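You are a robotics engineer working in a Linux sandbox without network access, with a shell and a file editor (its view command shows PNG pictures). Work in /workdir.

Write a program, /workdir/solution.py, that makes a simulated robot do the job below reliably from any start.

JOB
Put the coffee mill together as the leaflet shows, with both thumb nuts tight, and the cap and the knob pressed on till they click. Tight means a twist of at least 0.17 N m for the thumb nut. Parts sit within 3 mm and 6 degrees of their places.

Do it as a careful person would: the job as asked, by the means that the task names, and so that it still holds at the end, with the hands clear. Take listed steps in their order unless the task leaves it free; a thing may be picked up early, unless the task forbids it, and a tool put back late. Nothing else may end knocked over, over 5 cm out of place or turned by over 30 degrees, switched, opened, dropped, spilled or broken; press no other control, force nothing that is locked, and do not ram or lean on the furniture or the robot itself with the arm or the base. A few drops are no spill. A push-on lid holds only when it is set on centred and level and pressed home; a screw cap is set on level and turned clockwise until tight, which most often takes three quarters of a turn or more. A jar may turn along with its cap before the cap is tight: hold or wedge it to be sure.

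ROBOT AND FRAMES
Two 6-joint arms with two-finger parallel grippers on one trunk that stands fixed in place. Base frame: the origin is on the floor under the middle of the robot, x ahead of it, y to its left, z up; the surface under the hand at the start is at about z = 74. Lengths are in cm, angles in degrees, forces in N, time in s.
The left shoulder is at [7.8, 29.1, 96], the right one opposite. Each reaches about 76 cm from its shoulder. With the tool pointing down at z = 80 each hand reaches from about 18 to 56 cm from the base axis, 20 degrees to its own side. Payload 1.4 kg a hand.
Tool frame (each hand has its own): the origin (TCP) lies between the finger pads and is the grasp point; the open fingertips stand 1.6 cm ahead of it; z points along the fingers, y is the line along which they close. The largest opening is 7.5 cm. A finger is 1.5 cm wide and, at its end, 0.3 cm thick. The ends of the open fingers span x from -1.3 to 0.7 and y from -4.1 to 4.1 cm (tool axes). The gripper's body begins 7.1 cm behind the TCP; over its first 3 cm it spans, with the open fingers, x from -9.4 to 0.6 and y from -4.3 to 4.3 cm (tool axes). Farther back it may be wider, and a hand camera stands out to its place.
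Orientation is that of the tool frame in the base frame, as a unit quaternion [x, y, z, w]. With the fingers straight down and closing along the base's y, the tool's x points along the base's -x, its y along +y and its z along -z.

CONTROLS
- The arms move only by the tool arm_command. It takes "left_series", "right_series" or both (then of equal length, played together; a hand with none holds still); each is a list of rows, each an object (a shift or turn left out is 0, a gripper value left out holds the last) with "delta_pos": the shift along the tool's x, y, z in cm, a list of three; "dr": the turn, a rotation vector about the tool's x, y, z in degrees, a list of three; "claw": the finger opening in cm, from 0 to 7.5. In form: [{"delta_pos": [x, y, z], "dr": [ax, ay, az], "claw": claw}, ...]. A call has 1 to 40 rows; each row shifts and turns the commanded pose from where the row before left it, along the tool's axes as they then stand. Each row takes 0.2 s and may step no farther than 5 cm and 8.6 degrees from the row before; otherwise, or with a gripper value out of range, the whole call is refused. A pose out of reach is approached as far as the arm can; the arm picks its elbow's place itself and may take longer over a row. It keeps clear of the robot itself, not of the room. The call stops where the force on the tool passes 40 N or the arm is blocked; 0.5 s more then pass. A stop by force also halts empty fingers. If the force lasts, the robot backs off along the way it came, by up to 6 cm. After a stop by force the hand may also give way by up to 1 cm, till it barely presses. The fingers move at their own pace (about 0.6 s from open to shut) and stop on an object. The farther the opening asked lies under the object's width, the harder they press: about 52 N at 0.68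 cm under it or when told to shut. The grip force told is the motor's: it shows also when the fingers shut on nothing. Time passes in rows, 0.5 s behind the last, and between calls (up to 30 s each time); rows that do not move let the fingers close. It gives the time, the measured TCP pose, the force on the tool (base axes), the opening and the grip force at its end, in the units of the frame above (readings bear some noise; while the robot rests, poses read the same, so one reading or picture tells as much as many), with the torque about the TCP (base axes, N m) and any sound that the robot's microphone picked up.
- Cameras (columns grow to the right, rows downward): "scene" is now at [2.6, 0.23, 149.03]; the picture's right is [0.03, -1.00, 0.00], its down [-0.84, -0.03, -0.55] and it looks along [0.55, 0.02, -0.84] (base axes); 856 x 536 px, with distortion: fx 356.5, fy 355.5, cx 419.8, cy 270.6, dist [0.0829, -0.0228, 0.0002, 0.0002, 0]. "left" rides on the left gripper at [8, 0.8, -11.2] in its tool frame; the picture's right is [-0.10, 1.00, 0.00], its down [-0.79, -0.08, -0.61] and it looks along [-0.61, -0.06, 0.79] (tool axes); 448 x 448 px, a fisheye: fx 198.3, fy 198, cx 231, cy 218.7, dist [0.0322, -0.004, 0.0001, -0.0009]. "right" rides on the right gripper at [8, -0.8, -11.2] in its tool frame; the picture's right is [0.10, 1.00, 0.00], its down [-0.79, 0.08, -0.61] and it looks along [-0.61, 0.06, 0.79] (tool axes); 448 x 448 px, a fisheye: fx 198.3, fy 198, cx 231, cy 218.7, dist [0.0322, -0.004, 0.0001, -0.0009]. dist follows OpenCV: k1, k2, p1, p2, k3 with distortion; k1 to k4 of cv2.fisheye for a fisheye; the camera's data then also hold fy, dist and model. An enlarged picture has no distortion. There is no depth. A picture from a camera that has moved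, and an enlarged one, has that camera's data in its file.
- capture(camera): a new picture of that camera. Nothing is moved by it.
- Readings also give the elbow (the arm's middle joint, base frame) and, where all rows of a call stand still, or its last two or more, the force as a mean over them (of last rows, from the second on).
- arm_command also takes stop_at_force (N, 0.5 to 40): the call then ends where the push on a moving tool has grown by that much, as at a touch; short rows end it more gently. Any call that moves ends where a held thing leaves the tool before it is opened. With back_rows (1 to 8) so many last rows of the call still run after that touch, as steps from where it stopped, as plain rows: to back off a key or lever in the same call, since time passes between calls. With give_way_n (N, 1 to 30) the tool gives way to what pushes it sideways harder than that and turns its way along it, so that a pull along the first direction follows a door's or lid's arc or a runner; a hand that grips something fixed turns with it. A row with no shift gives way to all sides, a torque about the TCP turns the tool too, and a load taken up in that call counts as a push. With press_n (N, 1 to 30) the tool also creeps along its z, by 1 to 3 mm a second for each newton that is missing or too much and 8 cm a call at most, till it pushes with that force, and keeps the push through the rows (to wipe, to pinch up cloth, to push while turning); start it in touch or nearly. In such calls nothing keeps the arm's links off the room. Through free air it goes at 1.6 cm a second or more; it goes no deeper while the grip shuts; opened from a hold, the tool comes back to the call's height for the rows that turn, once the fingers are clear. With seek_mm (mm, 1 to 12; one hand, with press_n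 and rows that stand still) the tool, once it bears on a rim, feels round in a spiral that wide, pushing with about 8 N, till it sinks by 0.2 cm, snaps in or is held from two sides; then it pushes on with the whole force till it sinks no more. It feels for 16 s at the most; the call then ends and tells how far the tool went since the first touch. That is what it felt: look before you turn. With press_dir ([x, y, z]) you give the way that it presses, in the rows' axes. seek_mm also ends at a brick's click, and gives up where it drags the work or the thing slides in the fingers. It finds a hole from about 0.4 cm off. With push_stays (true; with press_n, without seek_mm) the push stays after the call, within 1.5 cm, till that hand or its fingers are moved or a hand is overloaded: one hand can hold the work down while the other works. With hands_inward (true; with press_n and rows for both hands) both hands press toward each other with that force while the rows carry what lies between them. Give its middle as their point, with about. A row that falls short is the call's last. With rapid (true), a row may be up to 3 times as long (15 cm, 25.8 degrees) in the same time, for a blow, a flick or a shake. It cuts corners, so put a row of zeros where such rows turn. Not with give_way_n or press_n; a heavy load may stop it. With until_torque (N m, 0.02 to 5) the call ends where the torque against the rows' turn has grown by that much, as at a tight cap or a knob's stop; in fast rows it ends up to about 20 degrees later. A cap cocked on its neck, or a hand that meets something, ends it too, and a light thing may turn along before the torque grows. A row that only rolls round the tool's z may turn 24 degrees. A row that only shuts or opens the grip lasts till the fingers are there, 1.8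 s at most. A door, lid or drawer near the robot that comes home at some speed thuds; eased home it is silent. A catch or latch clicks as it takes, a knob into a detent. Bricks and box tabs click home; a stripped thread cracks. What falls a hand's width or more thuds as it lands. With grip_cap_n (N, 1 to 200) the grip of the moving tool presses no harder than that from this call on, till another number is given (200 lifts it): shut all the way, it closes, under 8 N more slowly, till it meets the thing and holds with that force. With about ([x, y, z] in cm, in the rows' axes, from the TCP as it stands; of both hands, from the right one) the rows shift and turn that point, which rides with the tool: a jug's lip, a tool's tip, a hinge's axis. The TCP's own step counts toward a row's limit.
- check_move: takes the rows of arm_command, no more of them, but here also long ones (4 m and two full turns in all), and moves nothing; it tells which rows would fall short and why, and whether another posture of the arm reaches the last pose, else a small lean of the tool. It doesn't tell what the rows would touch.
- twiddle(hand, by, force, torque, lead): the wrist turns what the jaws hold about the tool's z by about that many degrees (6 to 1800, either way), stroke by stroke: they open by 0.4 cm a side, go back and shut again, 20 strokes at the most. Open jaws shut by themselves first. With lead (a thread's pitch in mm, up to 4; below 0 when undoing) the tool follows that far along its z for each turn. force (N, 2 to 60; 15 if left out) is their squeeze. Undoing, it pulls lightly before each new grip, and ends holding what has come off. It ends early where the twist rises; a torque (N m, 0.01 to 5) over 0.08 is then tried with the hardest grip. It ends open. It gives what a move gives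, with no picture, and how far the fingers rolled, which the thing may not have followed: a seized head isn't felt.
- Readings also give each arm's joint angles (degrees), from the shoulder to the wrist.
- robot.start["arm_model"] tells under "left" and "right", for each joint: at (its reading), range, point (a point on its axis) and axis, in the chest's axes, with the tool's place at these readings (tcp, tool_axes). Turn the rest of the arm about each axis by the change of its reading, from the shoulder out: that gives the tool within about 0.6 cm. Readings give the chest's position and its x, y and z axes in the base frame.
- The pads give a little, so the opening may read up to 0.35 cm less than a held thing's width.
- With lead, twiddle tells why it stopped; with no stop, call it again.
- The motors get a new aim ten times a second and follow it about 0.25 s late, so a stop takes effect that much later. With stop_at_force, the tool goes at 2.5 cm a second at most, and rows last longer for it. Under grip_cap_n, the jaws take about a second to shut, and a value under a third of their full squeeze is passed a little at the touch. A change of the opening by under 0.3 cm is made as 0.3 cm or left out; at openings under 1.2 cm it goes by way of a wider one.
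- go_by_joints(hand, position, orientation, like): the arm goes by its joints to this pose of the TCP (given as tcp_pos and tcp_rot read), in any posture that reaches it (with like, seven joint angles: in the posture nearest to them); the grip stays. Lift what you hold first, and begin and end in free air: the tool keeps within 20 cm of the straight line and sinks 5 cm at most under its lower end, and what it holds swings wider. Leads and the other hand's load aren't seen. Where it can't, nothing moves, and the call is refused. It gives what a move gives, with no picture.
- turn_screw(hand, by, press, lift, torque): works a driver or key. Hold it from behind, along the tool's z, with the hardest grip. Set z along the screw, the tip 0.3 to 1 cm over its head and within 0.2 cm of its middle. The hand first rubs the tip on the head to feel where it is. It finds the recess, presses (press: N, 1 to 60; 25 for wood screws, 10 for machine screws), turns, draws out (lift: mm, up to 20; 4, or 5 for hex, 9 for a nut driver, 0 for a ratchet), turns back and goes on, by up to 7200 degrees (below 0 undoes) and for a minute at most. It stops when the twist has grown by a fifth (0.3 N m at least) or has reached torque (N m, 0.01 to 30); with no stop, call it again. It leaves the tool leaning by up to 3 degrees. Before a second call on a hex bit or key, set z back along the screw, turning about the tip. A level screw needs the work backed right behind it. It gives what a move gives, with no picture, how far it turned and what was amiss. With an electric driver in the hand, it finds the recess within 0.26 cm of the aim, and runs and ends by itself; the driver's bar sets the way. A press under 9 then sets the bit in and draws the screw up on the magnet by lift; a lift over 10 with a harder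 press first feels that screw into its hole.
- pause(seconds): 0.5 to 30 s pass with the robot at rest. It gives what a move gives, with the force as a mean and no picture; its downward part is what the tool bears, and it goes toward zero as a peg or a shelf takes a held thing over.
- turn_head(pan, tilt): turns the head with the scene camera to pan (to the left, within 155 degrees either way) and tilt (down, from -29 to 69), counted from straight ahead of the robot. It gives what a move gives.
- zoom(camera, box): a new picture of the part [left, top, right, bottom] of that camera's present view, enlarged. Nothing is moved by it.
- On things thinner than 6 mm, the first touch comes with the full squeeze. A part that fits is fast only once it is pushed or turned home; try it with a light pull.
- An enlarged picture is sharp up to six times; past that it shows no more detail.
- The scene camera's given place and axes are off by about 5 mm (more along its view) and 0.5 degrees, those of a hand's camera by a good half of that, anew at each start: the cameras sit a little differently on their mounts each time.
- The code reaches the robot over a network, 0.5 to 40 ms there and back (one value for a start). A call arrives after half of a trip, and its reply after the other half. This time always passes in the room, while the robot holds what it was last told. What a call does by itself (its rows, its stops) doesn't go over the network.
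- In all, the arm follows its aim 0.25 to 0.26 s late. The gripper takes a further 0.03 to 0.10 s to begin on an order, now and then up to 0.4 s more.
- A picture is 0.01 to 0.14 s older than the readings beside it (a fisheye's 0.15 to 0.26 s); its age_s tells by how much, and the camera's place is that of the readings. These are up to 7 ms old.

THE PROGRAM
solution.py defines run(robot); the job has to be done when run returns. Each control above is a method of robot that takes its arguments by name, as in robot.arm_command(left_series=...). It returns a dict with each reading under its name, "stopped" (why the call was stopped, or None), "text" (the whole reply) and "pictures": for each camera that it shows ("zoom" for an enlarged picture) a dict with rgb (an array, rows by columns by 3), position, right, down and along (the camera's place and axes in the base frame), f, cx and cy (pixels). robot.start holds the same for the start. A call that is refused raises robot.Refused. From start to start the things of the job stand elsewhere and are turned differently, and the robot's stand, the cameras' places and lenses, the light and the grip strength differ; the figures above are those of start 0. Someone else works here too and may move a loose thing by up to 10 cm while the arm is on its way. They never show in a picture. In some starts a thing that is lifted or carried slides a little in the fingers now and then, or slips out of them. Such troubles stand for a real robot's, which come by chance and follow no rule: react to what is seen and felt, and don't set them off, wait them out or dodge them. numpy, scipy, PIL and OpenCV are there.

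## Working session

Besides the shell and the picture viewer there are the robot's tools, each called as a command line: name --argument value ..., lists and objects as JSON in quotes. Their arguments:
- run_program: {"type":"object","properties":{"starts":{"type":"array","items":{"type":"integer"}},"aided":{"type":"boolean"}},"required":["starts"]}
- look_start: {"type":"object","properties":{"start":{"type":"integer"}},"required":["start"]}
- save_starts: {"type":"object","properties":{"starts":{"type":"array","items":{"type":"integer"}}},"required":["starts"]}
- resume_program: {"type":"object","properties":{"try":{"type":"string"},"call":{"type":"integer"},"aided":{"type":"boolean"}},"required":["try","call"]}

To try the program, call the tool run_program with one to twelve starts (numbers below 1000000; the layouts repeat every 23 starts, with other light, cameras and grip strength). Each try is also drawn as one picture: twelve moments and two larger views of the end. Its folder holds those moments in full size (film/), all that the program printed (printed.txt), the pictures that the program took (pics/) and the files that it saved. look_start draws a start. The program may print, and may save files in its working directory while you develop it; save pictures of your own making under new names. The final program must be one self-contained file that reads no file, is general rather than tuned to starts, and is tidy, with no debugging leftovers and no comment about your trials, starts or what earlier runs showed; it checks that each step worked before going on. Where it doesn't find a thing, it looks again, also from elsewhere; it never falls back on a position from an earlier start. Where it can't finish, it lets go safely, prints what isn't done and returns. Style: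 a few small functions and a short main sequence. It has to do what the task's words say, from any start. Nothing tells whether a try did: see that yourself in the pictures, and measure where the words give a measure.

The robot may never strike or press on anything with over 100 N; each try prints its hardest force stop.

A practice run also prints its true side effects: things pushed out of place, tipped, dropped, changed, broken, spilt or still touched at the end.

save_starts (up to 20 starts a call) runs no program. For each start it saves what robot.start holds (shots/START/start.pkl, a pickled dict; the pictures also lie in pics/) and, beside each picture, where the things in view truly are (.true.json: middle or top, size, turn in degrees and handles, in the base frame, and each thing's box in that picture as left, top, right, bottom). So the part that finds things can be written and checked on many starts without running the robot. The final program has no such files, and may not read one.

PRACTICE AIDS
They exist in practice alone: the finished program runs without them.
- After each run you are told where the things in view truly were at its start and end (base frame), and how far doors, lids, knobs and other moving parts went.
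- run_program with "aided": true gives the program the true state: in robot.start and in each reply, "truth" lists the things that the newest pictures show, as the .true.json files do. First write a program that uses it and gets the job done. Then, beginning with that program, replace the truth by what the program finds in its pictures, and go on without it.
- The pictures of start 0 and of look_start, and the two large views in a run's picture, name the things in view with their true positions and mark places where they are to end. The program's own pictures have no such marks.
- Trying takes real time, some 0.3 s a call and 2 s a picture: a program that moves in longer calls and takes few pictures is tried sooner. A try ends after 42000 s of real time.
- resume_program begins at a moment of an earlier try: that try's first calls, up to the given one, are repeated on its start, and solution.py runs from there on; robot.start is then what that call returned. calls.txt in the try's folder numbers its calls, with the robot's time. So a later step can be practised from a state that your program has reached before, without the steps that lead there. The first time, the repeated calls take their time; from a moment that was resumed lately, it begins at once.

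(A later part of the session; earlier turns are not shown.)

```bash
cd /workdir && cat src/h_bench.py src/i_steps.py src/j_main.py
```

```text
# ---------------------------------------------------------------- getting about, picking up and putting down

PARKED = {side: tool_pose(side, [swing, -35, 125, 55, 0, 0]) for side, swing in (("left", 80), ("right", -80))}
ON_TABLE = np.array([0.6, 0.6, 0.03, 0.1, 0.1, 4])


class Bench:
    """The two arms, and what is known of the mill, the loose parts and the things that are to stay."""

    def __init__(self, robot):
        self.robot, self.arms = robot, {side: Arm(robot, side) for side in SHOULDER}
        self.mill, self.loose, self.fixed, self.table = None, [], [], None
        self.doubted = []  # things that a hand did not find where the head saw them
        self.skew = np.eye(4)  # takes what the head sees to where the arms find it

    @property
    def things(self):
        return [self.mill, *self.loose, *self.fixed] if self.mill else []

    def points(self, *left_out):
        return points_of(self.things, *left_out)

    def missing(self, kinds):
        known = [*self.things, *self.mill.parts, *(arm.load for arm in self.arms.values() if arm.load)]
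        return list((Counter(kinds) - Counter(thing.kind for thing in known)).elements())

    def near(self, arm, thing=None):
        """The shapes that may hide a thing from an arm's camera."""
        return [shape for other in self.things if other is not thing and norm(gap(other.pose, arm.pose)[:2]) < 22
                for shape in other.shapes]

    def travel(self, arm, goal, claw=None, above=TABLE):
        hand = fingers(arm.width if claw is None else claw)
        if arm.load:
            own = corners(arm.load.model)
            hand += posed(box(*zip(own.min(0), own.max(0))), arm.load.pose)
        path = route(arm.side, arm.angles, raised(arm.side, joints(arm.side, goal), hand, above), hand, self.points())
        if arm.play(np.r_[path, path[-1:], path[-1:]] + arm.sag, claw=claw)["stopped"]:
            raise Trouble(f"the {arm.side} arm met something on its way")

    def park(self, but=None):
        for arm in self.arms.values():
            if arm.side != but and norm(gap(arm.pose, PARKED[arm.side])[:3]) > 4:
                self.travel(arm, PARKED[arm.side])

    def use(self, side):
        """One arm, with the other one out of its way."""
        self.park(but=side)
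        return self.arms[side]

    def watch_mill(self, arm):
        focus = corners(self.mill.shapes)
        if arm.pose[2, 3] < TABLE + DECK:
            focus = focus[focus[:, 2] < TABLE + DECK]
        elif self.mill.parts:
            focus = focus[focus[:, 2] > TABLE + DECK - 2]
        arm.watch(self.mill, self.near(arm, self.mill), focus)

    def view_mill(self, arm, aside=0, lean=20, reach=50):
        self.travel(arm, viewpoint(arm.side, top_of(self.mill), aside, lean, reach), claw=7.5)
        self.watch_mill(arm)

    def approach(self, arm, pose, claw=None):
        """Brings the tool to a pose in the mill's frame, and looks at the mill from above it first."""
        arm.expect(ON_TABLE * [0.5, 0.5, 1, 1, 1, 0.3])
        for level in top_of(self.mill)[2] + 1.5, TABLE:
            if norm(gap(arm.pose, self.mill.pose @ pose)[:3]) > 2:
                self.travel(arm, self.mill.pose @ pose, claw, level)
                self.watch_mill(arm)
                claw = None
        if claw is not None:
            arm.grip(claw)


def top_of(thing):
    return np.r_[place(thing.pose)[:2], thing.points[:, 2].max()]


def reach_for(bench, arm, thing, grip, claw, height):
    """Brings the hand to a height over its grip on a thing that stands on the table, by two looks at the thing."""
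    bench.travel(arm, shift(z=height + 3) @ thing.pose @ grip.pose, claw)
    arm.expect(ON_TABLE + ([0, 0, 0, 0, 0, 8] if lying(thing) else [0, 0, 0, 1, 1, 0] if thing.kind == "shaft" else 0))
    arm.watch(thing, bench.near(arm, thing), corners(thing.shapes))
    arm.settle(shift(z=height) @ thing.pose @ grip.pose, 0.2)
    arm.watch(thing, bench.near(arm, thing), corners(thing.shapes))
    if norm(gap(arm.pose, thing.pose @ grip.pose)[:2]) > 0.25:
        arm.ease(shift(z=height) @ thing.pose @ grip.pose)


def reach_down(arm, thing, grip):
    arm.ease(thing.pose @ grip.pose)
    miss = norm(gap(arm.pose, thing.pose @ grip.pose)[:3])
    if miss > 0.55:
        raise Trouble(f"the fingers did not get down to the {thing.kind}")
    if miss > 0.18:
        arm.settle(thing.pose @ grip.pose, 0.15)


def pick_up(bench, arm, thing, grip, errand=None):
    bench.doubted.append(thing)
    reach_for(bench, arm, thing, grip, opening(grip), hover(thing, grip))
    with arm.leaving(np.array([0, 0, 2.5])):
        reach_down(arm, thing, grip)
        held = inv(arm.pose) @ thing.pose
        arm.grip(0)
        if arm.width < 0.03 or abs(arm.width + 0.15 - grip.width) > 0.4:
            raise Trouble(f"the fingers did not close on the {thing.kind}")
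        bench.loose.remove(thing)
        bench.doubted.clear()
        arm.hold(Thing(thing.kind, held), thing.pose, errand)
    arm.see_load(bench.near(arm))


def put_down(bench, arm, spot):
    def tool(height):
        return shift(z=height) @ spot @ inv(arm.load.pose)

    bench.travel(arm, tool(3.5))
    with contextlib.suppress(Trouble):
        arm.see_load(bench.near(arm))
    arm.settle(tool(1.3), 0.15)
    with arm.leaving(np.array([0, 0, 4])):
        arm.ease(tool(-0.2))
        bench.loose.append(Thing(arm.load.kind, spot))
        arm.let_go()


def put_back(bench):
    for arm in bench.arms.values():
        if arm.load:
            put_down(bench, arm, arm.origin)


def draw_closer(bench, thing):
    """Draws a part that is too far for a grip over the table, with the shut fingers pressed on its top."""
    heading, own = outward(nearer(place(thing.pose)), place(thing.pose)), SURFACE[thing.kind]
    way = standing(*place(thing.pose)[:2], heading) @ shift(1.9 if thing.kind == "ring" else 0.6)
    height = own[norm(own[:, :2], axis=1) < 2, 2].max() + 0.3
    ways = np.array([[way @ hand_pose((-back, 0, height), 0, lean) @ turn(z=roll) for back in range(9)]
                     for lean in (50, 55, 60, 65) for roll in (90, -90)])
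    choice = best_way(ways, 0.3, bench.points(thing), 1)
    if not choice or lying(thing):
        raise Trouble(f"no arm can pick up the {thing.kind}")
    arm, poses = bench.use(choice[0]), inv(thing.pose) @ ways[choice[1]]
    reach_for(bench, arm, thing, Grip(poses[0], 0, 0), 0.3, 1.5)
    with arm.leaving(np.array([0, 0, 2])):
        arm.ease(thing.pose @ poses[0])
        arm.follow(thing.pose @ poses[[0, 0, 0, *range(9)]], force=(0, 0, -4))
        arm.follow([shift(z=1) @ arm.pose])
    bench.doubted.append(thing)
    survey(bench)


def stop_over(bench, thing, site, barred=()):
    """Moves a part to a spot from which it can go onto a mill at the site; first, if need be, a part in its way."""
    others, seat = [other for other in bench.things if other is not thing], SEATS[thing.kind]
    if not pickable(thing, others):
        for other in bench.loose:
            if pickable(other, bench.things) and pickable(thing, [rest for rest in others if rest is not other]):
                return stop_over(bench, other, site, barred)
        return draw_closer(bench, thing)
    ways = ways_in(thing.kind, site @ seated(seat.base).pose, open_places(bench.mill, thing.kind))
    spot, (side, grip, _) = plan_stopover(thing, ways, others, mill_before(thing.kind, site), barred, bench.table)
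    pick_up(bench, bench.use(side), thing, grip)
    put_down(bench, bench.arms[side], spot)


# ---------------------------------------------------------------- looking things over

LARGE = ["drawer", "hopper", "lid"]
SMALL = ["shaft", "crank", "ring", "knob", "nut", "nut", "cap", "spacer"]


def find_mill(bench, view):
    found = find(view, ["case"], known=[bench.mill] * bool(bench.mill))
    if not found:
        raise Trouble("the case is not in sight")
    case = found[0]
    if bench.mill:
        bench.mill.pose = case.pose @ turn(z=90 * round((yaw(bench.mill.pose) - yaw(case.pose)) / 90))
    else:
        face_case(case, [Picture(zoom(bench.robot, "scene", view.picture.pose, around(corners(case.shapes), 1.5)))])
        bench.mill, bench.table = case, view.table
    view.hide(bench.mill.shapes)


def survey(bench):
    """Finds the things on the table with the head's camera."""
    bench.park()
    view, again = View(overview(bench.robot, bench.skew), bench.table), bool(bench.mill)
    find_mill(bench, view)
    known, bench.loose = [thing for thing in bench.things if thing not in bench.doubted], []
    bench.fixed = find(view, ["leaflet"], known=known) + find(view, ["holder"], known=known)
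    for holder in bench.fixed:
        shaft = Thing("shaft", shift(z=1) @ holder.pose)
        if holder.kind == "holder" and bench.missing(["shaft"]):
            if locate(shaft.model, shaft.pose, view.picture, [0.1, 0.1, 0.1, 1.5, 1.5, 2], view.hidden).share > LEAST_SHARE:
                bench.loose.append(shaft)
                view.hide(shaft.shapes)
    for kinds in LARGE, SMALL:
        bench.loose += find(view, bench.missing(kinds), again, known, bench.doubted)


def look_around(bench, kinds):
    """Searches for missing parts with the hands' cameras, first where the head cannot see."""
    behind = place(bench.mill.pose)[:2] * (1 + 14 / norm(place(bench.mill.pose)[:2]))
    spots = [(x, y) for x in (22, 38, 54) for y in (-13, 13, -38, 38) if bench.table.margin([x, y]) > -8]
    for side, spot in [*((side, behind) for side in SHOULDER), *((nearer(spot), spot) for spot in spots)]:
        if not bench.missing(kinds):
            return
        arm = bench.use(side)
        bench.travel(arm, viewpoint(side, np.r_[spot, TABLE + 12], 0, -15, 45), claw=7.5)
        view = View(arm.picture(carry(standing(*spot), [(15, 0, 0), (0, 15, 0), (-12, 0, 0), (0, -15, 0)])), bench.table)
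        view.hide(arm.hand() + [shape for thing in bench.things for shape in thing.shapes])
        bench.loose += find(view, bench.missing(LARGE + SMALL), True, doubted=bench.doubted)
    if bench.missing(kinds):
        raise Trouble(f"the {bench.missing(kinds)[0]} is nowhere to be seen")


def learn_arms(bench):
    """Learns the errors of the arms and the head, and where the case has its opening, from three looks with each hand."""
    case, first, pictures = bench.mill, bench.mill.pose, []
    for side in SHOULDER:
        arm = bench.use(side)
        bench.travel(arm, viewpoint(side, top_of(case), 0, 10, 30), claw=7.5)
        arm.find_fingers()
        arm.expect(ON_TABLE)
        for view in (0, 10, 30), (-30, 20, 55), (30, 30, 55):
            bench.view_mill(arm, *view)
            pictures.append(arm.picture(around(corners(case.shapes), 1)))
    face_case(case, pictures)
    skew = shift(*gap(first, case.pose)[:2])
    bench.skew = skew @ bench.skew
    for thing in bench.loose + bench.fixed:
        thing.pose = skew @ thing.pose


# ---------------------------------------------------------------- setting the case where the arms can work on it


def clear_site(bench, site):
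    """Takes away the parts that the case would push along, or that the mill would put out of reach."""
    case, moves = bench.mill, not at_site(bench.mill, site)
    track = [Thing("case", pose) for pose in slide_way(case.pose, site)[::4]]
    for thing in [thing for thing in bench.loose if thing.kind != "shaft"]:
        in_way = moves and swept(case, place(site)[:2], thing) < 1.5
        if (in_way or not pickable(thing, [mill_before(thing.kind, site)])) and pickable(thing, bench.things):
            stop_over(bench, thing, site, track)


def at_site(case, site):
    return norm(gap(case.pose, site) * [1, 1, 0, 0, 0, 0.3]) < 1.2


def set_case(bench):
    """Slides the case to its site, with the fingers spread in its bore."""
    put_back(bench)
    look_around(bench, LARGE + SMALL)
    case, site = bench.mill, choose_site(bench.mill, bench.loose, bench.fixed, bench.table)
    clear_site(bench, site)
    for _ in range(7):
        if at_site(case, site):
            return
        side, grip, way = plan_slide(case, site, bench.points(case))
        arm = bench.use(side)
        reach_for(bench, arm, case, grip, 0.5, 3)
        with arm.leaving(np.array([0, 0, 3])):
            reach_down(arm, case, grip)
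            arm.grip(4.5)
            arm.follow(way @ grip.pose, force=(0, 0, 5))
            arm.play(shaken([arm.posture(way[-1] @ grip.pose, (0, 0, 5))] * 6, 1.5, 0))
            slid = arm.pose @ inv(grip.pose)
            case.pose = standing(*place(slid)[:2], yaw(slid))
            arm.follow([arm.pose])
        arm.expect(ON_TABLE)
        bench.watch_mill(arm)
    raise Trouble("the case does not follow the hand")


# ---------------------------------------------------------------- fitting the parts

SPOTS = np.mgrid[-0.45:0.46:0.03, -0.45:0.46:0.03].reshape(2, -1).T


def feel_for_hole(arm, tool, where, push, twist):
    """Pecks at the likeliest spots, one after the other, till the load sinks in."""
    level, odds, spot = where()[2], np.exp(-0.5 * (norm(SPOTS, axis=1) / 0.13)**2), np.zeros(2)
    for k in range(16):
        for tried in spot, where()[:2]:
            odds *= 1 - 0.5 * np.exp(-0.5 * (norm(SPOTS - tried, axis=1) / 0.08)**2)
        spot, angle = SPOTS[odds.argmax()], twist * (k % 3 - 1) * (k > 2)
        up = arm.posture(tool(*where()[:2], level + 0.5))
        down = [arm.posture(tool(*spot, level + height, angle)) for height in np.linspace(0.35, 0, 8)]
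        pressed = [arm.posture(tool(*spot, level, angle), push * share) for share in (0.3, 0.6, *[1] * 6)]
        arm.play([up, up] + shaken(down, 0.9, 0.5) + shaken(pressed, 0.7, 0))
        if where()[2] < level - 0.25:
            return
    raise Trouble(f"the {arm.load.kind} does not go on")


def slide_home(arm, home, axes, seat):
    """Slides the load down the z of the axes to its home in short steps; where it is held up, it feels for the hole."""
    def tool(x, y, z, twist=0):
        return shift(*axes @ [x, y, z]) @ home @ turn(z=twist) @ inv(arm.load.pose)

    def where():
        return gap(home, arm.pose @ arm.load.pose)[:3] @ axes

    aside = np.zeros(2)
    for _ in range(15):
        aim = max(where()[2] - min(0.55 + seat.way / 4, 2), -0.15)
        arm.ease(tool(*aside, aim))
        if where()[2] > aim + 0.55:
            feel_for_hole(arm, tool, where, -2 * axes[:, 2], seat.twist)
            aside = where()[:2]
        elif aim < 0:
            return
    raise Trouble(f"the {arm.load.kind} does not go home")


def check_seated(bench, arm, part, tilting=0.5):
    """Looks whether a part sits on the mill where it should, and gives its pose there."""
    rest = Thing("case", bench.mill.pose, [other for other in bench.mill.parts if other is not part])
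    thing = Thing(part.kind, rest.pose @ part.pose)
    seen = arm.see(thing, [0.1, 0.1, 0.1, tilting, tilting, 2], rest.shapes + arm.hand(), corners(thing.shapes)).pose
    sight = place(seen) - place(arm.pose @ arm.mount)
    if norm(np.cross(gap(thing.pose, seen)[:3], sight / norm(sight))) > 0.35 or tilt(inv(thing.pose) @ seen) > 10:
        raise Trouble(f"the {part.kind} does not sit right")
    return inv(rest.pose) @ seen


def put_on(bench, arm):
    """Fits the load to the mill."""
    mill, part, seat = bench.mill, Thing(arm.load.kind, arm.errand), SEATS[arm.load.kind]

    def tool(distance):
        return seat.before(distance) @ part.pose @ inv(arm.load.pose)

    bench.approach(arm, tool(seat.way + 2.5))
    arm.settle(mill.pose @ tool(seat.way + 1), 0.2)
    arm.see_load(mill.shapes)
    bench.watch_mill(arm)
    if part.kind == "knob":
        crank = mill.part("crank")
        seen = check_seated(bench, arm, crank, 2)
        part.pose, crank.pose = seen @ inv(crank.pose) @ part.pose, seen
    arm.settle(mill.pose @ tool(seat.way + 0.3))
    axes = (mill.pose @ seat.axes)[:3, :3]
    with arm.leaving(1.5 * axes[:, 2]):
        slide_home(arm, mill.pose @ part.pose, axes, seat)
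        if part.kind == "hopper":  # its play on the studs is taken up so that the shaft leans away from the crank
            arm.ease(mill.pose @ shift(-0.3) @ tool(0))
        arm.let_go()
        part.pose = shift(z=-seat.drop) @ part.pose
        mill.parts.append(part)
    seen = check_seated(bench, arm, part, 3 if part.kind == "crank" else 0.5)
    if part.kind == "crank":
        part.pose = seen


def fit(bench, kind, count=1):
    """Brings a loose part to its seat, by a stop on the table if one arm cannot do that in one grip."""
    mill = bench.mill
    if sum(part.kind == kind for part in mill.parts) >= count:
        return
    for arm in bench.arms.values():
        if arm.load and arm.errand is not None:
            return put_on(bench, arm)
    put_back(bench)
    look_around(bench, [kind] * count)
    base = mill.part("crank") if kind == "knob" else seated(SEATS[kind].base)
    ways = ways_in(kind, base.pose, open_places(mill, kind))
    for least in ENOUGH, 2, 2, 2:
        things = [thing for thing in bench.loose if thing.kind == kind]
        for thing in things:
            plan = plan_carry(thing, mill.pose @ ways, bench.points(thing), least)
            if plan:
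                side, grip, k = plan
                pick_up(bench, bench.use(side), thing, grip, ways[k, 0])
                return put_on(bench, bench.arms[side])
        if kind == "shaft" and not lying(things[0]):
            set_case(bench)
        else:
            stop_over(bench, things[0], mill.pose)
    raise Trouble(f"no arm can bring the {kind} to its place")


# ---------------------------------------------------------------- making the parts fast

TIGHT = 0.4  # N m as read, with the wrist's friction in it
WIND_UP = 0.025  # N m for each degree that the hand turns on at a tight nut
NUT_HOME, PITCH = 10.06, 0.1


def screw_down(arm, nut, stroke, length):
    """Whole strokes while the nut is still high on its stud; then short turns, with a reading of the twist after each."""
    angle, twists = 0, [0]
    arm.grip(0)
    while twists[-1] < TIGHT and sum(twist > 0.68 * TIGHT for twist in twists[-12:]) < 6:
        if angle >= length:
            arm.follow([stroke(angle)])
            arm.follow([stroke(max(back, 0)) for back in np.arange(angle, -16, -8)], claw=3.3)
            arm.grip(0)
            angle = 0
        to_go = (nut.pose[2, 3] - NUT_HOME) / PITCH * 360
        if not 1.9 < arm.width < 2.6 or to_go < -2500:
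            raise Trouble("the nut does not follow the fingers")
        step = min(length - angle, max(to_go - 450, (TIGHT - max(*twists[-2:], 0.08)) / WIND_UP, 3))
        reply = arm.follow([stroke(on) for on in np.linspace(angle, angle + step, int(step / 8) + 2)[1:]], force=(0, 0, -4))
        twists.append(reply[arm.side + "_wrist_torque"][2])
        angle, nut.pose = angle + step, shift(z=-PITCH * step / 360) @ nut.pose
    arm.follow([arm.pose])


def tighten(bench):
    """Screws the last nut down."""
    def stroke(angle):
        return mill.pose @ stud @ turn(z=-angle) @ STROKES[lean, first]

    mill, nut = bench.mill, bench.mill.part("nut")
    stud = turn(z=bearing(place(nut.pose)) - 45) @ shift(5, 5, NUT_HOME + 0.05)
    lengths = np.array([stroke_lengths(side, mill.pose @ stud) for side in SHOULDER])
    (side, lean, first), length = np.unravel_index(lengths.argmax(), lengths.shape), lengths.max()
    if length < 20:
        raise Trouble("no arm gets at the nut")
    arm, up = bench.use(list(SHOULDER)[side]), shift(z=2.2)
    bench.approach(arm, inv(mill.pose) @ up @ stroke(length / 2), claw=3.3)
    for angles in np.arange(length / 2, length, 8), np.arange(length, 0, -8):
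        arm.follow([up @ stroke(angle) for angle in angles])
        bench.watch_mill(arm)
    arm.settle(up @ stroke(0), 0.15)
    with arm.leaving(np.array([0, 0, 1])):
        arm.ease(stroke(0))
        screw_down(arm, nut, stroke, length)
    nut.pose = shift(*place(nut.pose)[:2], NUT_HOME)
    arm.expect(ON_TABLE)
    bench.watch_mill(arm)
    check_seated(bench, arm, nut)


def press_cap(bench):
    """Presses on top of the cap with the shut fingers, harder and harder till it snaps."""
    mill, top = bench.mill, corners(bench.mill.part("cap").shapes)[:, 2].max()
    ways = np.array([[hand_pose((0, 0, top + height), heading, lean) @ shift(-0.626) for height in (-0.1, 0.4, 2)]
                     for heading in ROUND for lean in (20, 28, 35, 41)])
    arm, (touch, close, above) = choose_way(bench, ways, 0.3)
    bench.approach(arm, above, claw=0.25)
    arm.settle(mill.pose @ above, 0.2)
    bench.watch_mill(arm)
    arm.settle(mill.pose @ close)
    arm.heard.clear()
    with arm.leaving(np.array([0, 0, 2.5])):
        arm.ease(mill.pose @ touch)
        start = arm.pose
        for force in range(3, 37, 3):
            arm.follow([start] * 2, force=(0, 0, -force))
            if arm.heard & CLICKS:
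                return
    raise Trouble("the cap did not click")


CLICKS = {"snap", "click"}


def choose_way(bench, ways, width):
    """The arm for, and the best of, some ways that are given in the mill's frame."""
    choice = best_way(bench.mill.pose @ ways, width, bench.points(bench.mill), 1)
    if not choice:
        raise Trouble("no arm gets at the mill")
    return bench.use(choice[0]), ways[choice[1]]


def press_knob(bench):
    """Pinches the knob and the crank together; a push from above would lever the cap off."""
    mill, crank = bench.mill, bench.mill.part("crank")
    level = seated("crank").pose @ turn(z=yaw(crank.pose))
    arm, (pinch, before) = choose_way(bench, level @ PINCHES, 7)
    bench.approach(arm, before, claw=7.2)
    arm.settle(mill.pose @ before, 0.15)
    arm.heard.clear()
    with arm.leaving(-arm.pose[:3, 2]):
        arm.ease(mill.pose @ pinch)
        for force in 6, 12, 18, 25, 35, 50:
            arm.grip(0, force)
            if arm.heard & CLICKS:
                break
        if abs(arm.width - 4.25) > 0.3:
            raise Trouble("the knob did not go home")
        if abs(yaw(crank.pose)) > 1.5:
            arm.move(mill.pose @ turn(z=-yaw(crank.pose)) @ pinch, 0.2)
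        arm.grip(7.2)


def shut_drawer(bench):
    """Pushes the drawer home by its knob."""
    mill, drawer = bench.mill, bench.mill.part("drawer")
    arm, (shut, before) = choose_way(bench, PUSHES, 0.4)
    bench.approach(arm, before, claw=0.4)
    arm.settle(mill.pose @ before, 0.15)
    with arm.leaving(carry(turn(z=yaw(mill.pose)), (0, -0.5, 0.3))):
        arm.ease(mill.pose @ shift(y=0.5) @ shut)
        arm.play(shaken([arm.posture(arm.pose, 4 * mill.pose[:3, 1])] * 8, 0.8, 0))
        drawer.pose = shift(0, SHUT, drawer.pose[2, 3])
    bench.approach(arm, shift(z=9) @ before, claw=6)
    check_seated(bench, arm, drawer)


# ---------------------------------------------------------------- the job

STEPS = [
    ("looking the case over", learn_arms), ("setting the case within reach", set_case),
    ("the shaft", fit, "shaft"), ("the ring burr", fit, "ring"), ("the hopper", fit, "hopper"),
    ("the first nut", fit, "nut"), ("tightening it", tighten), ("the second nut", fit, "nut", 2), ("tightening it", tighten),
    ("the lid", fit, "lid"), ("the spacer", fit, "spacer"), ("the crank", fit, "crank"),
    ("the cap", fit, "cap"), ("pressing it on", press_cap), ("the knob", fit, "knob"), ("pressing it on", press_knob),
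    ("the drawer", fit, "drawer"), ("shutting it", shut_drawer),
]


def attempt(bench, step, *details):
    """Does a step; after trouble it empties the hands, looks at the table anew and tries again."""
    for again in range(4):
        try:
            if again > 1:
                put_back(bench)
            if again or not bench.mill:
                survey(bench)
            step(bench, *details)
            return True
        except Trouble as trouble:
            print("Trouble:", trouble)
    return False


def run(robot):
    bench = Bench(robot)
    for k, (_, *step) in enumerate(STEPS):
        if not attempt(bench, *step):
            print("Not done:", ", ".join(name for name, *_ in STEPS[k:]))
            break
    for last in put_back, Bench.park:
        with contextlib.suppress(Trouble):
            last(bench)
```

```bash
cd /workdir && cat src/a_geom.py && cat dev/debug.py dev/mk.py
```

```text
import contextlib
import itertools
import re
from collections import Counter
from dataclasses import dataclass, field

import cv2
import numpy as np
from numpy.linalg import inv, norm
from scipy import ndimage
from scipy.linalg import block_diag
from scipy.spatial import ConvexHull, KDTree
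from scipy.spatial.transform import Rotation

# ---------------------------------------------------------------- poses (4 x 4, cm and degrees)

TABLE = 74.0


class Trouble(Exception):
    """A step did not go as it should."""


def shift(x=0.0, y=0.0, z=0.0):
    pose = np.eye(4)
    pose[:3, 3] = x, y, z
    return pose


def turn(x=0.0, y=0.0, z=0.0):
    pose = np.eye(4)
    pose[:3, :3] = cv2.Rodrigues(np.radians([x, y, z]))[0]
    return pose


def place(pose):
    return pose[:3, 3].copy()


def rotvec(pose):
    return Rotation.from_matrix(pose[:3, :3]).as_rotvec(degrees=True)


def carry(pose, points):
    return np.asarray(points, float) @ pose[:3, :3].T + pose[:3, 3]


def nudged(pose, change):
    """The pose shifted by change[:3] and turned on the spot by change[3:], in the outer axes."""
    return shift(*(place(pose) + change[:3])) @ turn(*change[3:]) @ shift(*-place(pose)) @ pose


def gap(start, end):
    """The change that takes one pose to the other."""
    return np.r_[place(end) - place(start), rotvec(end @ inv(start))]


def lever(arm):
    """Turns a change of pose at one point into the change at a point that is fixed to it."""
    return np.block([[np.eye(3), np.radians(np.cross(np.eye(3), arm)).T], [np.zeros((3, 3)), np.eye(3)]])


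def bearing(vector):
    return np.degrees(np.arctan2(vector[1], vector[0]))


def yaw(pose):
    return bearing(pose[:, 0])


def tilt(pose):
    return np.degrees(np.arccos(np.clip(pose[2, 2], -1, 1)))


def standing(x, y, angle=0.0):
    return shift(x, y, TABLE) @ turn(z=angle)


def wrap(angle, period=360.0):
    return (angle + period / 2) % period - period / 2


# ---------------------------------------------------------------- the arms' kinematics

SHOULDER = {"left": np.array([6.0, 30.0, 96.0]), "right": np.array([6.0, -30.0, 96.0])}
UPPER_ARM, FOREARM, FOREARM_KINK, WRIST_LINK = 26.4, 25.224, 13.8, 7.4
WRIST_TO_TCP = shift(4.4, 0, 16.63)
LOWEST, HIGHEST = np.array([[-120, -40, 28, -88, -88, -118], [120, 118, 170, 85, 88, 118]])
ERRORS = {side: np.zeros(12) for side in SHOULDER}  # of the six joint readings and the shoulder's pose; learnt by looking


def footing(side, as_told):
    """An arm's joint offsets and its shoulder's pose: the true ones, or those that the robot reckons with."""
    errors = ERRORS[side] * (not as_told)
    return errors[:6], shift(*SHOULDER[side] + errors[6:9]) @ turn(*errors[9:])


def joint_frames(side, q, as_told=False):
    """The frames of the six joints, and last the tool's."""
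    offsets, shoulder = footing(side, as_told)
    q = q + offsets
    links = [shoulder @ turn(z=q[0]), shift(x=2) @ turn(y=q[1]),
             shift(z=UPPER_ARM) @ turn(y=q[2] - FOREARM_KINK), shift(z=FOREARM) @ turn(y=q[3] + FOREARM_KINK),
             shift(z=WRIST_LINK) @ turn(x=q[4]), turn(z=q[5]), WRIST_TO_TCP]
    return list(itertools.accumulate(links, np.matmul))


def tool_pose(side, q, as_told=False):
    return joint_frames(side, q, as_told)[-1]


def joints(side, poses, as_told=False):
    """The joint angles for one or many tool poses; for one out of reach, the elbow is just past its range."""
    offsets, shoulder = footing(side, as_told)
    poses, straightest = inv(shoulder) @ poses, 1 if as_told else 0.97
    x, y, z = np.moveaxis(poses[..., :3, :] @ inv(WRIST_TO_TCP)[:, 3], -1, 0)
    swing, (along, across, upward) = np.arctan2(y, x), np.moveaxis(poses[..., :3, :3], (-2, -1), (0, 1))
    ahead, aside = np.cos(swing) * along + np.sin(swing) * across, np.cos(swing) * across - np.sin(swing) * along
    pitch = np.arctan2(ahead[2], upward[2]) % (2 * np.pi)
    out, up = np.hypot(x, y) - 2 - WRIST_LINK * np.sin(pitch), z - WRIST_LINK * np.cos(pitch)
    bend = np.arccos(np.clip((out**2 + up**2 - UPPER_ARM**2 - FOREARM**2) / (2 * UPPER_ARM * FOREARM), -1, straightest))
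    lift = np.arctan2(out, up) - np.arctan2(FOREARM * np.sin(bend), UPPER_ARM + FOREARM * np.cos(bend))
    angles = [swing, lift, bend, pitch - lift - bend, -np.arcsin(aside[2].clip(-1, 1)), np.arctan2(aside[0], aside[1])]
    return np.degrees(np.stack(angles, -1)) + [0, 0, FOREARM_KINK, -FOREARM_KINK, 0, 0] - offsets


def jacobian(side, q):
    """The tool's shift (cm) and turn (degrees) for one degree of each joint."""
    *frames, tool = joint_frames(side, q)
    axes = np.array([frame[:3, k] for frame, k in zip(frames, (2, 1, 1, 1, 0, 2))])
    levers = place(tool) - [place(frame) for frame in frames]
    return np.c_[np.radians(np.cross(axes, levers)), axes].T


def hand_pose(point, heading, lean):
    """The tool with its fingertips at a point, closing level, and leaning from straight down towards a heading."""
    return shift(*point) @ turn(z=heading) @ turn(y=180 - lean) @ shift(z=-1.6)


def outward(side, point):
    return bearing(np.asarray(point)[:2] - SHOULDER[side][:2])


# ---- dev only: logging wrappers
import pickle, time, traceback, base64, sys, zlib
np.set_printoptions(suppress=True, precision=2, linewidth=250, floatmode='fixed')
LOG = []
def say(*a):
    LOG.append(f'[{REC.ncalls()} {REC.t:.0f}s] ' + ' '.join(str(x) for x in a))
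class Rec:
    def __init__(s, robot):
        s.robot, s.start, s.Refused, s.log, s.npic, s.truth, s.t, s.base = robot, robot.start, robot.Refused, [], 0, {}, 0, 0
        s.keep('start', {}, robot.start)
    def keep(s, name, kw, r):
        e = {k: v for k, v in r.items() if k != 'pictures'}; s.t = r.get('t', s.t)
        e['pictures'] = {c: {k: v for k, v in p.items() if k != 'rgb'} for c, p in r['pictures'].items()}
        if name != 'start':
            for p in e['pictures'].values():
                p['index'] = s.npic; s.npic += 1
        if r['pictures']: s.last = r.get('truth', [])
        s.log.append((name, kw, e))
        skip = ('t: ', 'tcp_', 'contact_force', 'wrist_torque', 'grip_width', 'grip_force', 'joint angles', 'elbow', 'chest', 'head pan', 'joints allow', 'mean force', 'stops so far')
        if name in ('arm_command', 'go_by_joints'):
            for l in r['text'].split('\n'):
                if l and not any(k in l[:26] for k in skip): say('  >>', l[:170])
    def __getattr__(s, name):
        def call(**kw):
            r = getattr(s.robot, name)(**kw); s.keep(name, kw, r); return r
        return call
    def note(s, what, **kw): s.log.append(('note', dict(what=what, **kw), {'pictures': {}}))
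    def ncalls(s): return s.base + sum(1 for e in s.log if e[0] not in ('note', 'start'))
def true_things():
    out = []
    for t in REC.last:
        n = t['name'].split()[-1].replace('burr', 'ring')
        if n not in MODEL or n == 'leaflet': continue
        T = shift(*t['centre'][:2], t['foot_top_z'][0]) @ turn(z=t['yaw'])
        th = Thing(n, T @ shift(-4.2) if n == 'crank' else T @ turn(z=45) if n == 'hopper' else T); th.tilt = t.get('tilt'); out.append(th)
    return out
def plain(t): return (t.kind, t.pose.copy(), [plain(p) for p in t.parts])
def unplain(t): return Thing(t[0], t[1], [unplain(p) for p in t[2]])
def wrap_fn(name, before=None, after=None, owner=None):
    f = getattr(owner, name) if owner else globals()[name]
    def g(*a, **k):
        if before: before(*a, **k)
        r = f(*a, **k)
        if after: after(r, *a, **k)
        return r
    setattr(owner, name, g) if owner else globals().__setitem__(name, g)
LAST = {}
wrap_fn('refine', after=lambda r, model, pose, pictures, spread, others=(), *a, **k: LAST.update(fit=r, pic=pictures[0], others=others, model=model))
def show():
    pic, fit = LAST['pic'], LAST['fit']; im = (255 * (pic.rgb / 255.)**0.7).astype(np.uint8).copy()
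    for u in pic.trace(LAST['model'], fit.pose, LAST['others'], 6)[0]: cv2.circle(im, tuple(np.round(u * 16).astype(int)), 9, (0, 255, 0), -1, cv2.LINE_AA, 4)
    cv2.imwrite(f'v{REC.ncalls():04d}.jpg', im[::-1, ::-1, ::-1], [cv2.IMWRITE_JPEG_QUALITY, 90])
_see = Arm.see
def see(arm, thing, spread, *a, **k):
    try: return _see(arm, thing, spread, *a, **k)
    finally:
        fit = LAST['fit']; show(); who = sys._getframe(1).f_code.co_name
        REC.note('see', side=arm.side, who=who, thing=plain(thing), fit=fit.pose, share=fit.share, cam=LAST['pic'].pose, tool=arm.pose, width=arm.width, load=arm.load and plain(arm.load), things=[plain(t) for t in BENCH.things], spread=np.array(spread), errors=ERRORS[arm.side].copy(), q=arm.angles.copy())
        say(f'  {who} {arm.side[0]} {thing.kind} {fit.share:.2f}', gap(thing.pose, fit.pose), ERRORS[arm.side].round(1).tolist() if who == 'watch' else '')
Arm.see = see
wrap_fn('find_fingers', after=lambda r, a: (show(), say('fingers', a.side, round(LAST['fit'].share, 2), place(a.mount))), owner=Arm)
wrap_fn('ease', after=lambda r, a, goal: say('    ease', sys._getframe(2).f_code.co_name, gap(goal, a.pose)), owner=Arm)
wrap_fn('grip', after=lambda r, a, *w: say('    grip', w, a.width), owner=Arm)
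wrap_fn('pick_up', before=lambda b, a, t, g, *x: say('pick', a.side, t.kind, place(t.pose), 'lean', round(180 - tilt(t.pose @ g.pose)), 'w', g.width, 'q', joints(a.side, t.pose @ g.pose).round()))
wrap_fn('put_down', before=lambda b, a, s: say('put down', place(s), round(yaw(s))))
wrap_fn('choose_site', after=lambda r, *a: say('site', place(r), round(yaw(r))))
wrap_fn('feel_for_hole', before=lambda a, tool, where, *x: say('  FEEL at', where()), after=lambda r, a, tool, where, *x: say('  found at', where()))
wrap_fn('follow', after=lambda r, a, p, **k: sys._getframe(2).f_code.co_name in ('screw_down', 'wrench', 'press_cap') and 'claw' not in k and say('    follow', len(p), gap(p[-1], a.pose), r[a.side + '_wrist_torque'][2], r[a.side + '_contact_force'], a.width), owner=Arm)
wrap_fn('screw_down', after=lambda r, a, nut, s, l: say('  screwed', l, round(nut.pose[2, 3], 3)))
def tell_truth(*a):
    th = true_things(); case = [t for t in th if t.kind == 'case']
    if case: say('  TRUE case', gap(BENCH.mill.pose, case[0].pose)[[0, 1, 2, 5]], *[f'{t.kind}{place(inv(case[0].pose) @ t.pose).round(1).tolist()}y{yaw(inv(case[0].pose) @ t.pose):.0f}t{t.tilt}' for t in th if t.kind != 'case' and (t.tilt or norm(gap(t.pose, case[0].pose)[:2]) < 9.5)])
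wrap_fn('check_seated', after=tell_truth)
wrap_fn('overview', after=lambda r, *a: LAST.update(overview=r))
def surveyed(r, bench):
    if 'overview' not in LAST: return
    p = LAST['overview']; im = p.rgb.copy(); REC.note('overview', pose=p.pose, things=[plain(t) for t in bench.things], call=REC.ncalls()); cv2.imwrite(f'o{REC.ncalls():04d}.png', im[..., ::-1])
    for u in p.pixels(outline([s for t in bench.things for s in t.shapes], place(p.pose), .3)[0]): cv2.circle(im, tuple(u.astype(int)), 0, (0, 255, 0), -1)
    cv2.imwrite(f's{REC.ncalls():04d}.jpg', im[..., ::-1])
    say('SURVEY', *[f'{t.kind}({t.pose[0, 3]:.1f},{t.pose[1, 3]:.1f}' + (f' LYING {bearing(t.pose[:, 2]):.0f})' if lying(t) else f',{yaw(t.pose):.0f})' if t.kind in TURNS else ')') for t in bench.things], 'missing', bench.missing(LARGE + SMALL))
wrap_fn('survey', after=surveyed)
wrap_fn('learn_arms', after=lambda r, b: (say('skew', place(b.skew)), tell_truth()))
def state(bench):
    return dict(call=REC.ncalls(), errors=dict(ERRORS), bench={k: v for k, v in vars(bench).items() if k not in ('robot', 'arms', 'mill', 'loose', 'fixed', 'table', 'doubted')}, mill=plain(bench.mill), loose=[plain(t) for t in bench.loose], fixed=[plain(t) for t in bench.fixed], table=vars(bench.table),
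                arms={s: {k: v for k, v in vars(a).items() if k not in ('robot', 'reply', 'load')} for s, a in bench.arms.items()},
                lens={c: {k: (v if k != 'rgb' else v.shape) for k, v in p.items()} for c, p in REC.start['pictures'].items()})
_attempt, _run, _print, COUNT = attempt, run, print, [0]
def print(*a): say('PRINT', *a); _print(f'[{REC.ncalls()} step {COUNT[0] - 1}]', *a)
def attempt(bench, *step):
    global BENCH
    BENCH = bench; k = COUNT[0]; COUNT[0] += 1
    if RESUME and k < RESUME[0] or k > STOP or k in SKIP: return True
    if RESUME and k == RESUME[0]:
        st = RESUME[1]; ERRORS.update(st['errors']); vars(bench).update(st['bench']); bench.mill, bench.loose, bench.fixed = unplain(st['mill']), [*map(unplain, st['loose'])], [*map(unplain, st['fixed'])]
        bench.table = Table.__new__(Table); vars(bench.table).update(st['table'])
        for s, a in bench.arms.items(): vars(a).update(st['arms'][s])
    say('STEP', k, STEPS[k][0])
    if bench.mill: STATES[k] = state(bench)
    return _attempt(bench, *step)
STATES = {}
def run(robot):
    global REC
    REC = Rec(robot); t0 = time.time()
    if RESUME:
        REC.base = RESUME[1]['call']; REC.start['pictures'] = {c: dict(p, rgb=np.zeros(p['rgb'], np.uint8)) for c, p in RESUME[1]['lens'].items()}
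    try: _run(REC)
    except Exception: print(traceback.format_exc()[-900:])
    finally:
        pickle.dump(REC.log, open('log.pkl', 'wb')); pickle.dump(STATES, open('states.pkl', 'wb')); open('log.txt', 'w').write('\n'.join(LOG) + '\n')
        _print('real', round(time.time() - t0), 'cpu', round(time.process_time()), 'pics', REC.npic, 'feels', sum('FEEL' in l for l in LOG))
"""mk.py [final] [stub] [stop=K] [resume=RUN:K] [extra=file]: builds solution.py"""
import sys, glob, pickle, base64, zlib
o = dict((a.split('=') + [1])[:2] for a in sys.argv[1:])
s = ''.join(open(f).read() for f in sorted(glob.glob('/workdir/src/[a-z]_*.py')))
if 'final' not in o:
    if 'stub' in o: s += '\n' + open('/workdir/dev/stub.py').read()
    s += '\n' + open('/workdir/dev/debug.py').read() + f"\nSTOP = {o.get('stop', 99)}\nRESUME = None\nSKIP = [{o.get('skip', '')}]\n"
    if 'resume' in o:
        run, k = o['resume'].split(':'); st = pickle.load(open(glob.glob(f'/workdir/runs/{run}*')[0] + '/states.pkl', 'rb'))[int(k)]
        s += f"RESUME = {k}, pickle.loads(zlib.decompress(base64.b64decode({base64.b64encode(zlib.compress(pickle.dumps(st)))!r})))\n"; print('resume at call', st['call'])
    if 'extra' in o: s += open(o['extra']).read()
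open('/workdir/solution.py', 'w').write(s); compile(s, 'solution', 'exec')
```

```bash
cd /workdir && awk '/STEP 12/{p=1} p' runs/031_start9/log.txt | cut -c1-230 | head -120
```

```text
[589 1516s] STEP 12 the cap
[590 1528s] pick left cap [ 20.44 -30.42  74.00] lean 35 w 1.57 q [-74.00  76.00  35.00  37.00  18.00  27.00]
[593 1542s]   watch l cap 0.80 [ 0.26 -0.40  0.43 -0.23 -0.84  0.02] [0.2, 0.7, 0.4, -1.1, 0.0, -0.5, 0.1, -0.0, 0.2, 0.3, -0.8, 0.0]
[594 1545s]   >> left hand out of reach, approached as far as the arm can: row 9 (row 9: the arm would meet the robot's body; short by 0.5 cm and 1.0 degrees)
[595 1546s]     ease settle [ 0.18 -0.12  0.29 -0.35 -0.01  0.05]
[596 1546s]   >> left hand out of reach, approached as far as the arm can: row 1 (row 1: the arm would meet the robot's body; short by 0.5 cm and 0.0 degrees)
[597 1547s]     ease settle [ 0.22 -0.12 -0.03 -0.59 -0.06  0.09]
[598 1548s]   >> left hand out of reach, approached as far as the arm can: row 1 (row 1: the arm would meet the robot's body; short by 0.6 cm and 1.0 degrees)
[599 1548s]     ease settle [ 0.31 -0.22 -0.06 -0.86 -0.12  0.03]
[600 1549s]   >> left hand out of reach, approached as far as the arm can: row 1 (row 1: the arm would meet the robot's body; short by 0.6 cm and 1.0 degrees)
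[601 1550s]     ease settle [ 0.25 -0.17 -0.11 -0.86 -0.12  0.03]
[602 1550s]   watch l cap 0.89 [-0.08  0.15  0.17  0.09 -0.49 -0.00] [0.1, 1.0, 0.3, -1.1, 0.1, -0.6, 0.1, 0.1, 0.2, 0.3, -1.0, 0.0]
[603 1551s]   >> left hand out of reach, approached as far as the arm can: row 1 (row 1: the arm would meet the robot's body; short by 0.9 cm and 2.0 degrees)
[604 1552s]     ease reach_for [ 0.37 -0.26 -0.26 -0.76 -0.12  0.10]
[605 1552s]   >> left hand out of reach, approached as far as the arm can: row 1 (row 1: the arm would meet the robot's body; short by 0.9 cm and 1.0 degrees)
[606 1553s]     ease reach_down [ 0.36 -0.26  1.85 -0.76 -0.12  0.10]
[607 1554s]   >> left hand out of reach, approached as far as the arm can: row 2 (row 2: the arm would meet the robot's body; short by 0.6 cm and 1.0 degrees)
[607 1554s] PRINT Trouble: the fingers did not get down to the cap
[608 1557s]   >> left hand out of reach, approached as far as the arm can: row 1 (row 1: the arm would meet the robot's body; short by 0.5 cm and 1.0 degrees)
[617 1559s] SURVEY case(47.9,-4.2,-147) drawer(37.8,-33.2,-150) knob(23.9,-16.9) leaflet(58.2,-35.3,-35) holder(35.3,-16.5,46) missing ['cap']
[618 1575s]   >> left hand out of reach, approached as far as the arm can: row 2 (row 2: the arm would meet the robot's body; short by 0.4 cm and 1.0 degrees)
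[621 1579s]   >> left hand out of reach, approached as far as the arm can: row 1 (row 1: the arm would meet the robot's body; short by 0.4 cm and 1.0 degrees)
[623 1586s]   >> right hand out of reach, approached as far as the arm can: row 15 (row 15: the arm would meet the other arm; short by 0.8 cm and 2.0 degrees)
[623 1586s]   >> stopped in row 15 (left hand): the arm was blocked (hand on the robot's body); the commanded pose is now the measured one
[624 1587s] PRINT Trouble: the right arm met something on its way
[625 1590s]   >> left hand out of reach, approached as far as the arm can: row 1 (row 1: the arm would meet the robot's body; short by 0.4 cm and 1.0 degrees)
[635 1595s] SURVEY case(47.9,-4.2,-147) drawer(37.8,-33.2,-150) knob(23.9,-16.9) leaflet(58.2,-35.3,-35) holder(35.3,-16.5,46) missing ['cap']
[636 1614s]   >> left hand out of reach, approached as far as the arm can: row 2 (row 2: the arm would meet the robot's body; short by 0.5 cm and 1.0 degrees)
[639 1618s]   >> left hand out of reach, approached as far as the arm can: row 1 (row 1: the arm would meet the robot's body; short by 0.5 cm and 1.0 degrees)
[641 1624s]   >> right hand out of reach, approached as far as the arm can: row 14 (row 14: the arm would meet the other arm; short by 0.9 cm and 3.0 degrees)
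[644 1631s]   >> left hand out of reach, approached as far as the arm can: row 1 (row 1: the arm would meet the robot's body; short by 0.5 cm and 1.0 degrees)
[646 1633s]   >> right hand out of reach, approached as far as the arm can: row 3 (row 3: the arm would meet the other arm; short by 0.6 cm and 2.0 degrees)
[649 1637s]   >> left hand out of reach, approached as far as the arm can: row 1 (row 1: the arm would meet the robot's body; short by 0.5 cm and 1.0 degrees)
[651 1641s]   >> right hand out of reach, approached as far as the arm can: row 14 (row 14: joint 4 at its end (1 is at the shoulder); short by 0.5 cm and 2.0 degrees)
[654 1651s] pick left cap [ 19.85 -30.27  74.00] lean 35 w 1.57 q [-74.00  74.00  38.00  36.00  18.00  26.00]
[655 1653s]   >> left hand out of reach, approached as far as the arm can: row 2 (row 2: the arm would meet the robot's body; short by 0.6 cm and 1.0 degrees)
[657 1654s]   watch l cap 0.88 [ 0.66 -0.36  0.07 -0.23 -0.74  0.00] [0.1, 1.1, 0.3, -1.1, 0.2, -0.7, 0.1, 0.1, 0.1, 0.3, -1.1, 0.0]
[658 1656s]   >> left hand out of reach, approached as far as the arm can: row 6 (row 6: the arm would meet the robot's body; short by 0.7 cm and 0.0 degrees)
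[659 1657s]     ease settle [ 0.59  0.37 -0.03  0.70 -0.45  0.87]
[660 1657s]   >> left hand out of reach, approached as far as the arm can: row 1 (row 1: the arm would meet the robot's body; short by 0.9 cm and 1.0 degrees)
[661 1658s]     ease settle [ 0.46  0.56 -0.42  1.08 -0.35  0.83]
[662 1659s]   >> left hand out of reach, approached as far as the arm can: row 1 (row 1: the arm would meet the robot's body; short by 1.1 cm and 2.0 degrees)
[663 1660s]     ease settle [ 0.49  0.79 -0.81  1.52 -0.15  0.84]
[664 1660s]   >> left hand out of reach, approached as far as the arm can: row 1 (row 1: the arm would meet the robot's body; short by 2.1 cm and 2.0 degrees)
[665 1661s]     ease settle [ 0.47  0.74 -0.79  1.25 -0.21  0.78]
[665 1661s] PRINT Trouble: the hand did not get to its place
[666 1664s]   >> left hand out of reach, approached as far as the arm can: row 1 (row 1: the arm would meet the robot's body; short by 0.4 cm and 1.0 degrees)
[675 1666s] SURVEY case(47.9,-4.2,-147) drawer(37.8,-33.2,-150) knob(23.9,-16.9) leaflet(58.2,-35.3,-35) holder(35.3,-16.5,46) missing ['cap']
[676 1683s]   >> left hand out of reach, approached as far as the arm can: row 2 (row 2: the arm would meet the robot's body; short by 0.5 cm and 1.0 degrees)
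[679 1690s]   >> left hand out of reach, approached as far as the arm can: row 1 (row 1: the arm would meet the robot's body; short by 0.3 cm and 1.0 degrees)
[681 1696s]   >> right hand out of reach, approached as far as the arm can: row 14 (row 14: the arm would meet the other arm; short by 0.4 cm and 1.0 degrees)
[684 1701s]   >> left hand out of reach, approached as far as the arm can: row 1 (row 1: the arm would meet the robot's body; short by 0.3 cm and 1.0 degrees)
[686 1703s]   >> right hand out of reach, approached as far as the arm can: row 3 (row 3: the arm would meet the other arm; short by 0.6 cm and 2.0 degrees)
[689 1707s]   >> left hand out of reach, approached as far as the arm can: row 1 (row 1: the arm would meet the robot's body; short by 0.5 cm and 1.0 degrees)
[691 1711s]   >> right hand out of reach, approached as far as the arm can: row 14 (row 14: joint 4 at its end (1 is at the shoulder); short by 0.6 cm and 2.0 degrees)
[694 1719s]   >> left hand out of reach, approached as far as the arm can: row 1 (row 1: the arm would meet the robot's body; short by 0.5 cm and 1.0 degrees)
[694 1719s] pick right cap [ 20.32 -31.13  74.78] lean 10 w 1.77 q [  9.00  19.00 148.00  23.00   4.00 -23.00]
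[695 1724s]   >> right hand out of reach, approached as far as the arm can: row 15 (row 15: the arm would meet the other arm; short by 0.7 cm and 5.0 degrees)
[698 1725s]   watch r cap 0.14 [-2.78  1.35 -0.60  1.76  1.22  3.34] [-0.4, 0.7, 0.3, -1.5, 0.1, 0.1, -0.3, 0.2, 0.2, -0.1, -0.9, -0.0]
[698 1725s] PRINT Trouble: the cap is not where it should be
[698 1725s] PRINT Not done: the cap, pressing it on, the knob, pressing it on, the drawer, shutting it
[699 1728s]   >> left hand out of reach, approached as far as the arm can: row 1 (row 1: the arm would meet the robot's body; short by 0.6 cm and 1.0 degrees)
```

```bash
cd /workdir && ls runs/023*/ | head -20; ls dev
```

```text
calls.txt
film
film.png
log.pkl
pics
printed.txt
probe.pkl
solution.py
arm0.py
base0.py
bundle.py
cam.pkl
debug.py
dry.sh
ed.py
exp.py
fake.py
fing.py
fing2.py
jit.txt
kin.pkl
lay.py
load.py
mk.py
mk.sh
mont.py
o1.txt
o2.txt
par.json
pm.py
rec.py
stub.py
sv.py
t1.py
t10.py
t11.py
t12.py
t13.py
t14.py
t15.py
t16.py
t17.py
t18.py
t19.py
t2.py
t20.py
t21.py
t22.py
t23.py
t3.py
t4.py
t5.py
t6.py
t7.py
t8.py
t9.py
tables.pkl
```

```bash
cd /workdir && grep -h ">>" runs/02[4-9]*/log.txt runs/030*/log.txt runs/031_start3/log.txt | cut -c1-200 | sed 's/^\[[^]]*\]//' | sed 's/[0-9.]\+/N/g' | sort | uniq -c | sort -rn | head -20; echo; awk '/STEP 12/{exit} />>/' runs/031_start9/log.txt | cut -c1-200
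```

```text
    242    >> stops so far: N, the hardest at N N
     33    >> stopped in row N (left hand): the torque grew by the amount asked; the commanded pose is now the measured one
      7    >> stopped in row N (left hand): the held thing left the tool; the commanded pose is now the measured one
      6    >> heard: snap
      2    >> stopped in row N (right hand): the held thing left the tool; the commanded pose is now the measured one
      1    >> stopped in row N (left hand): the force on the tool passed its limit at N N (the readings are from after the stop); the commanded pose is now the measured one
      1    >> right hand out of reach, approached as far as the arm can: row N (row N: joint N at its end (N is at the shoulder); short by N cm and N degrees)
      1    >> heard: thud
```

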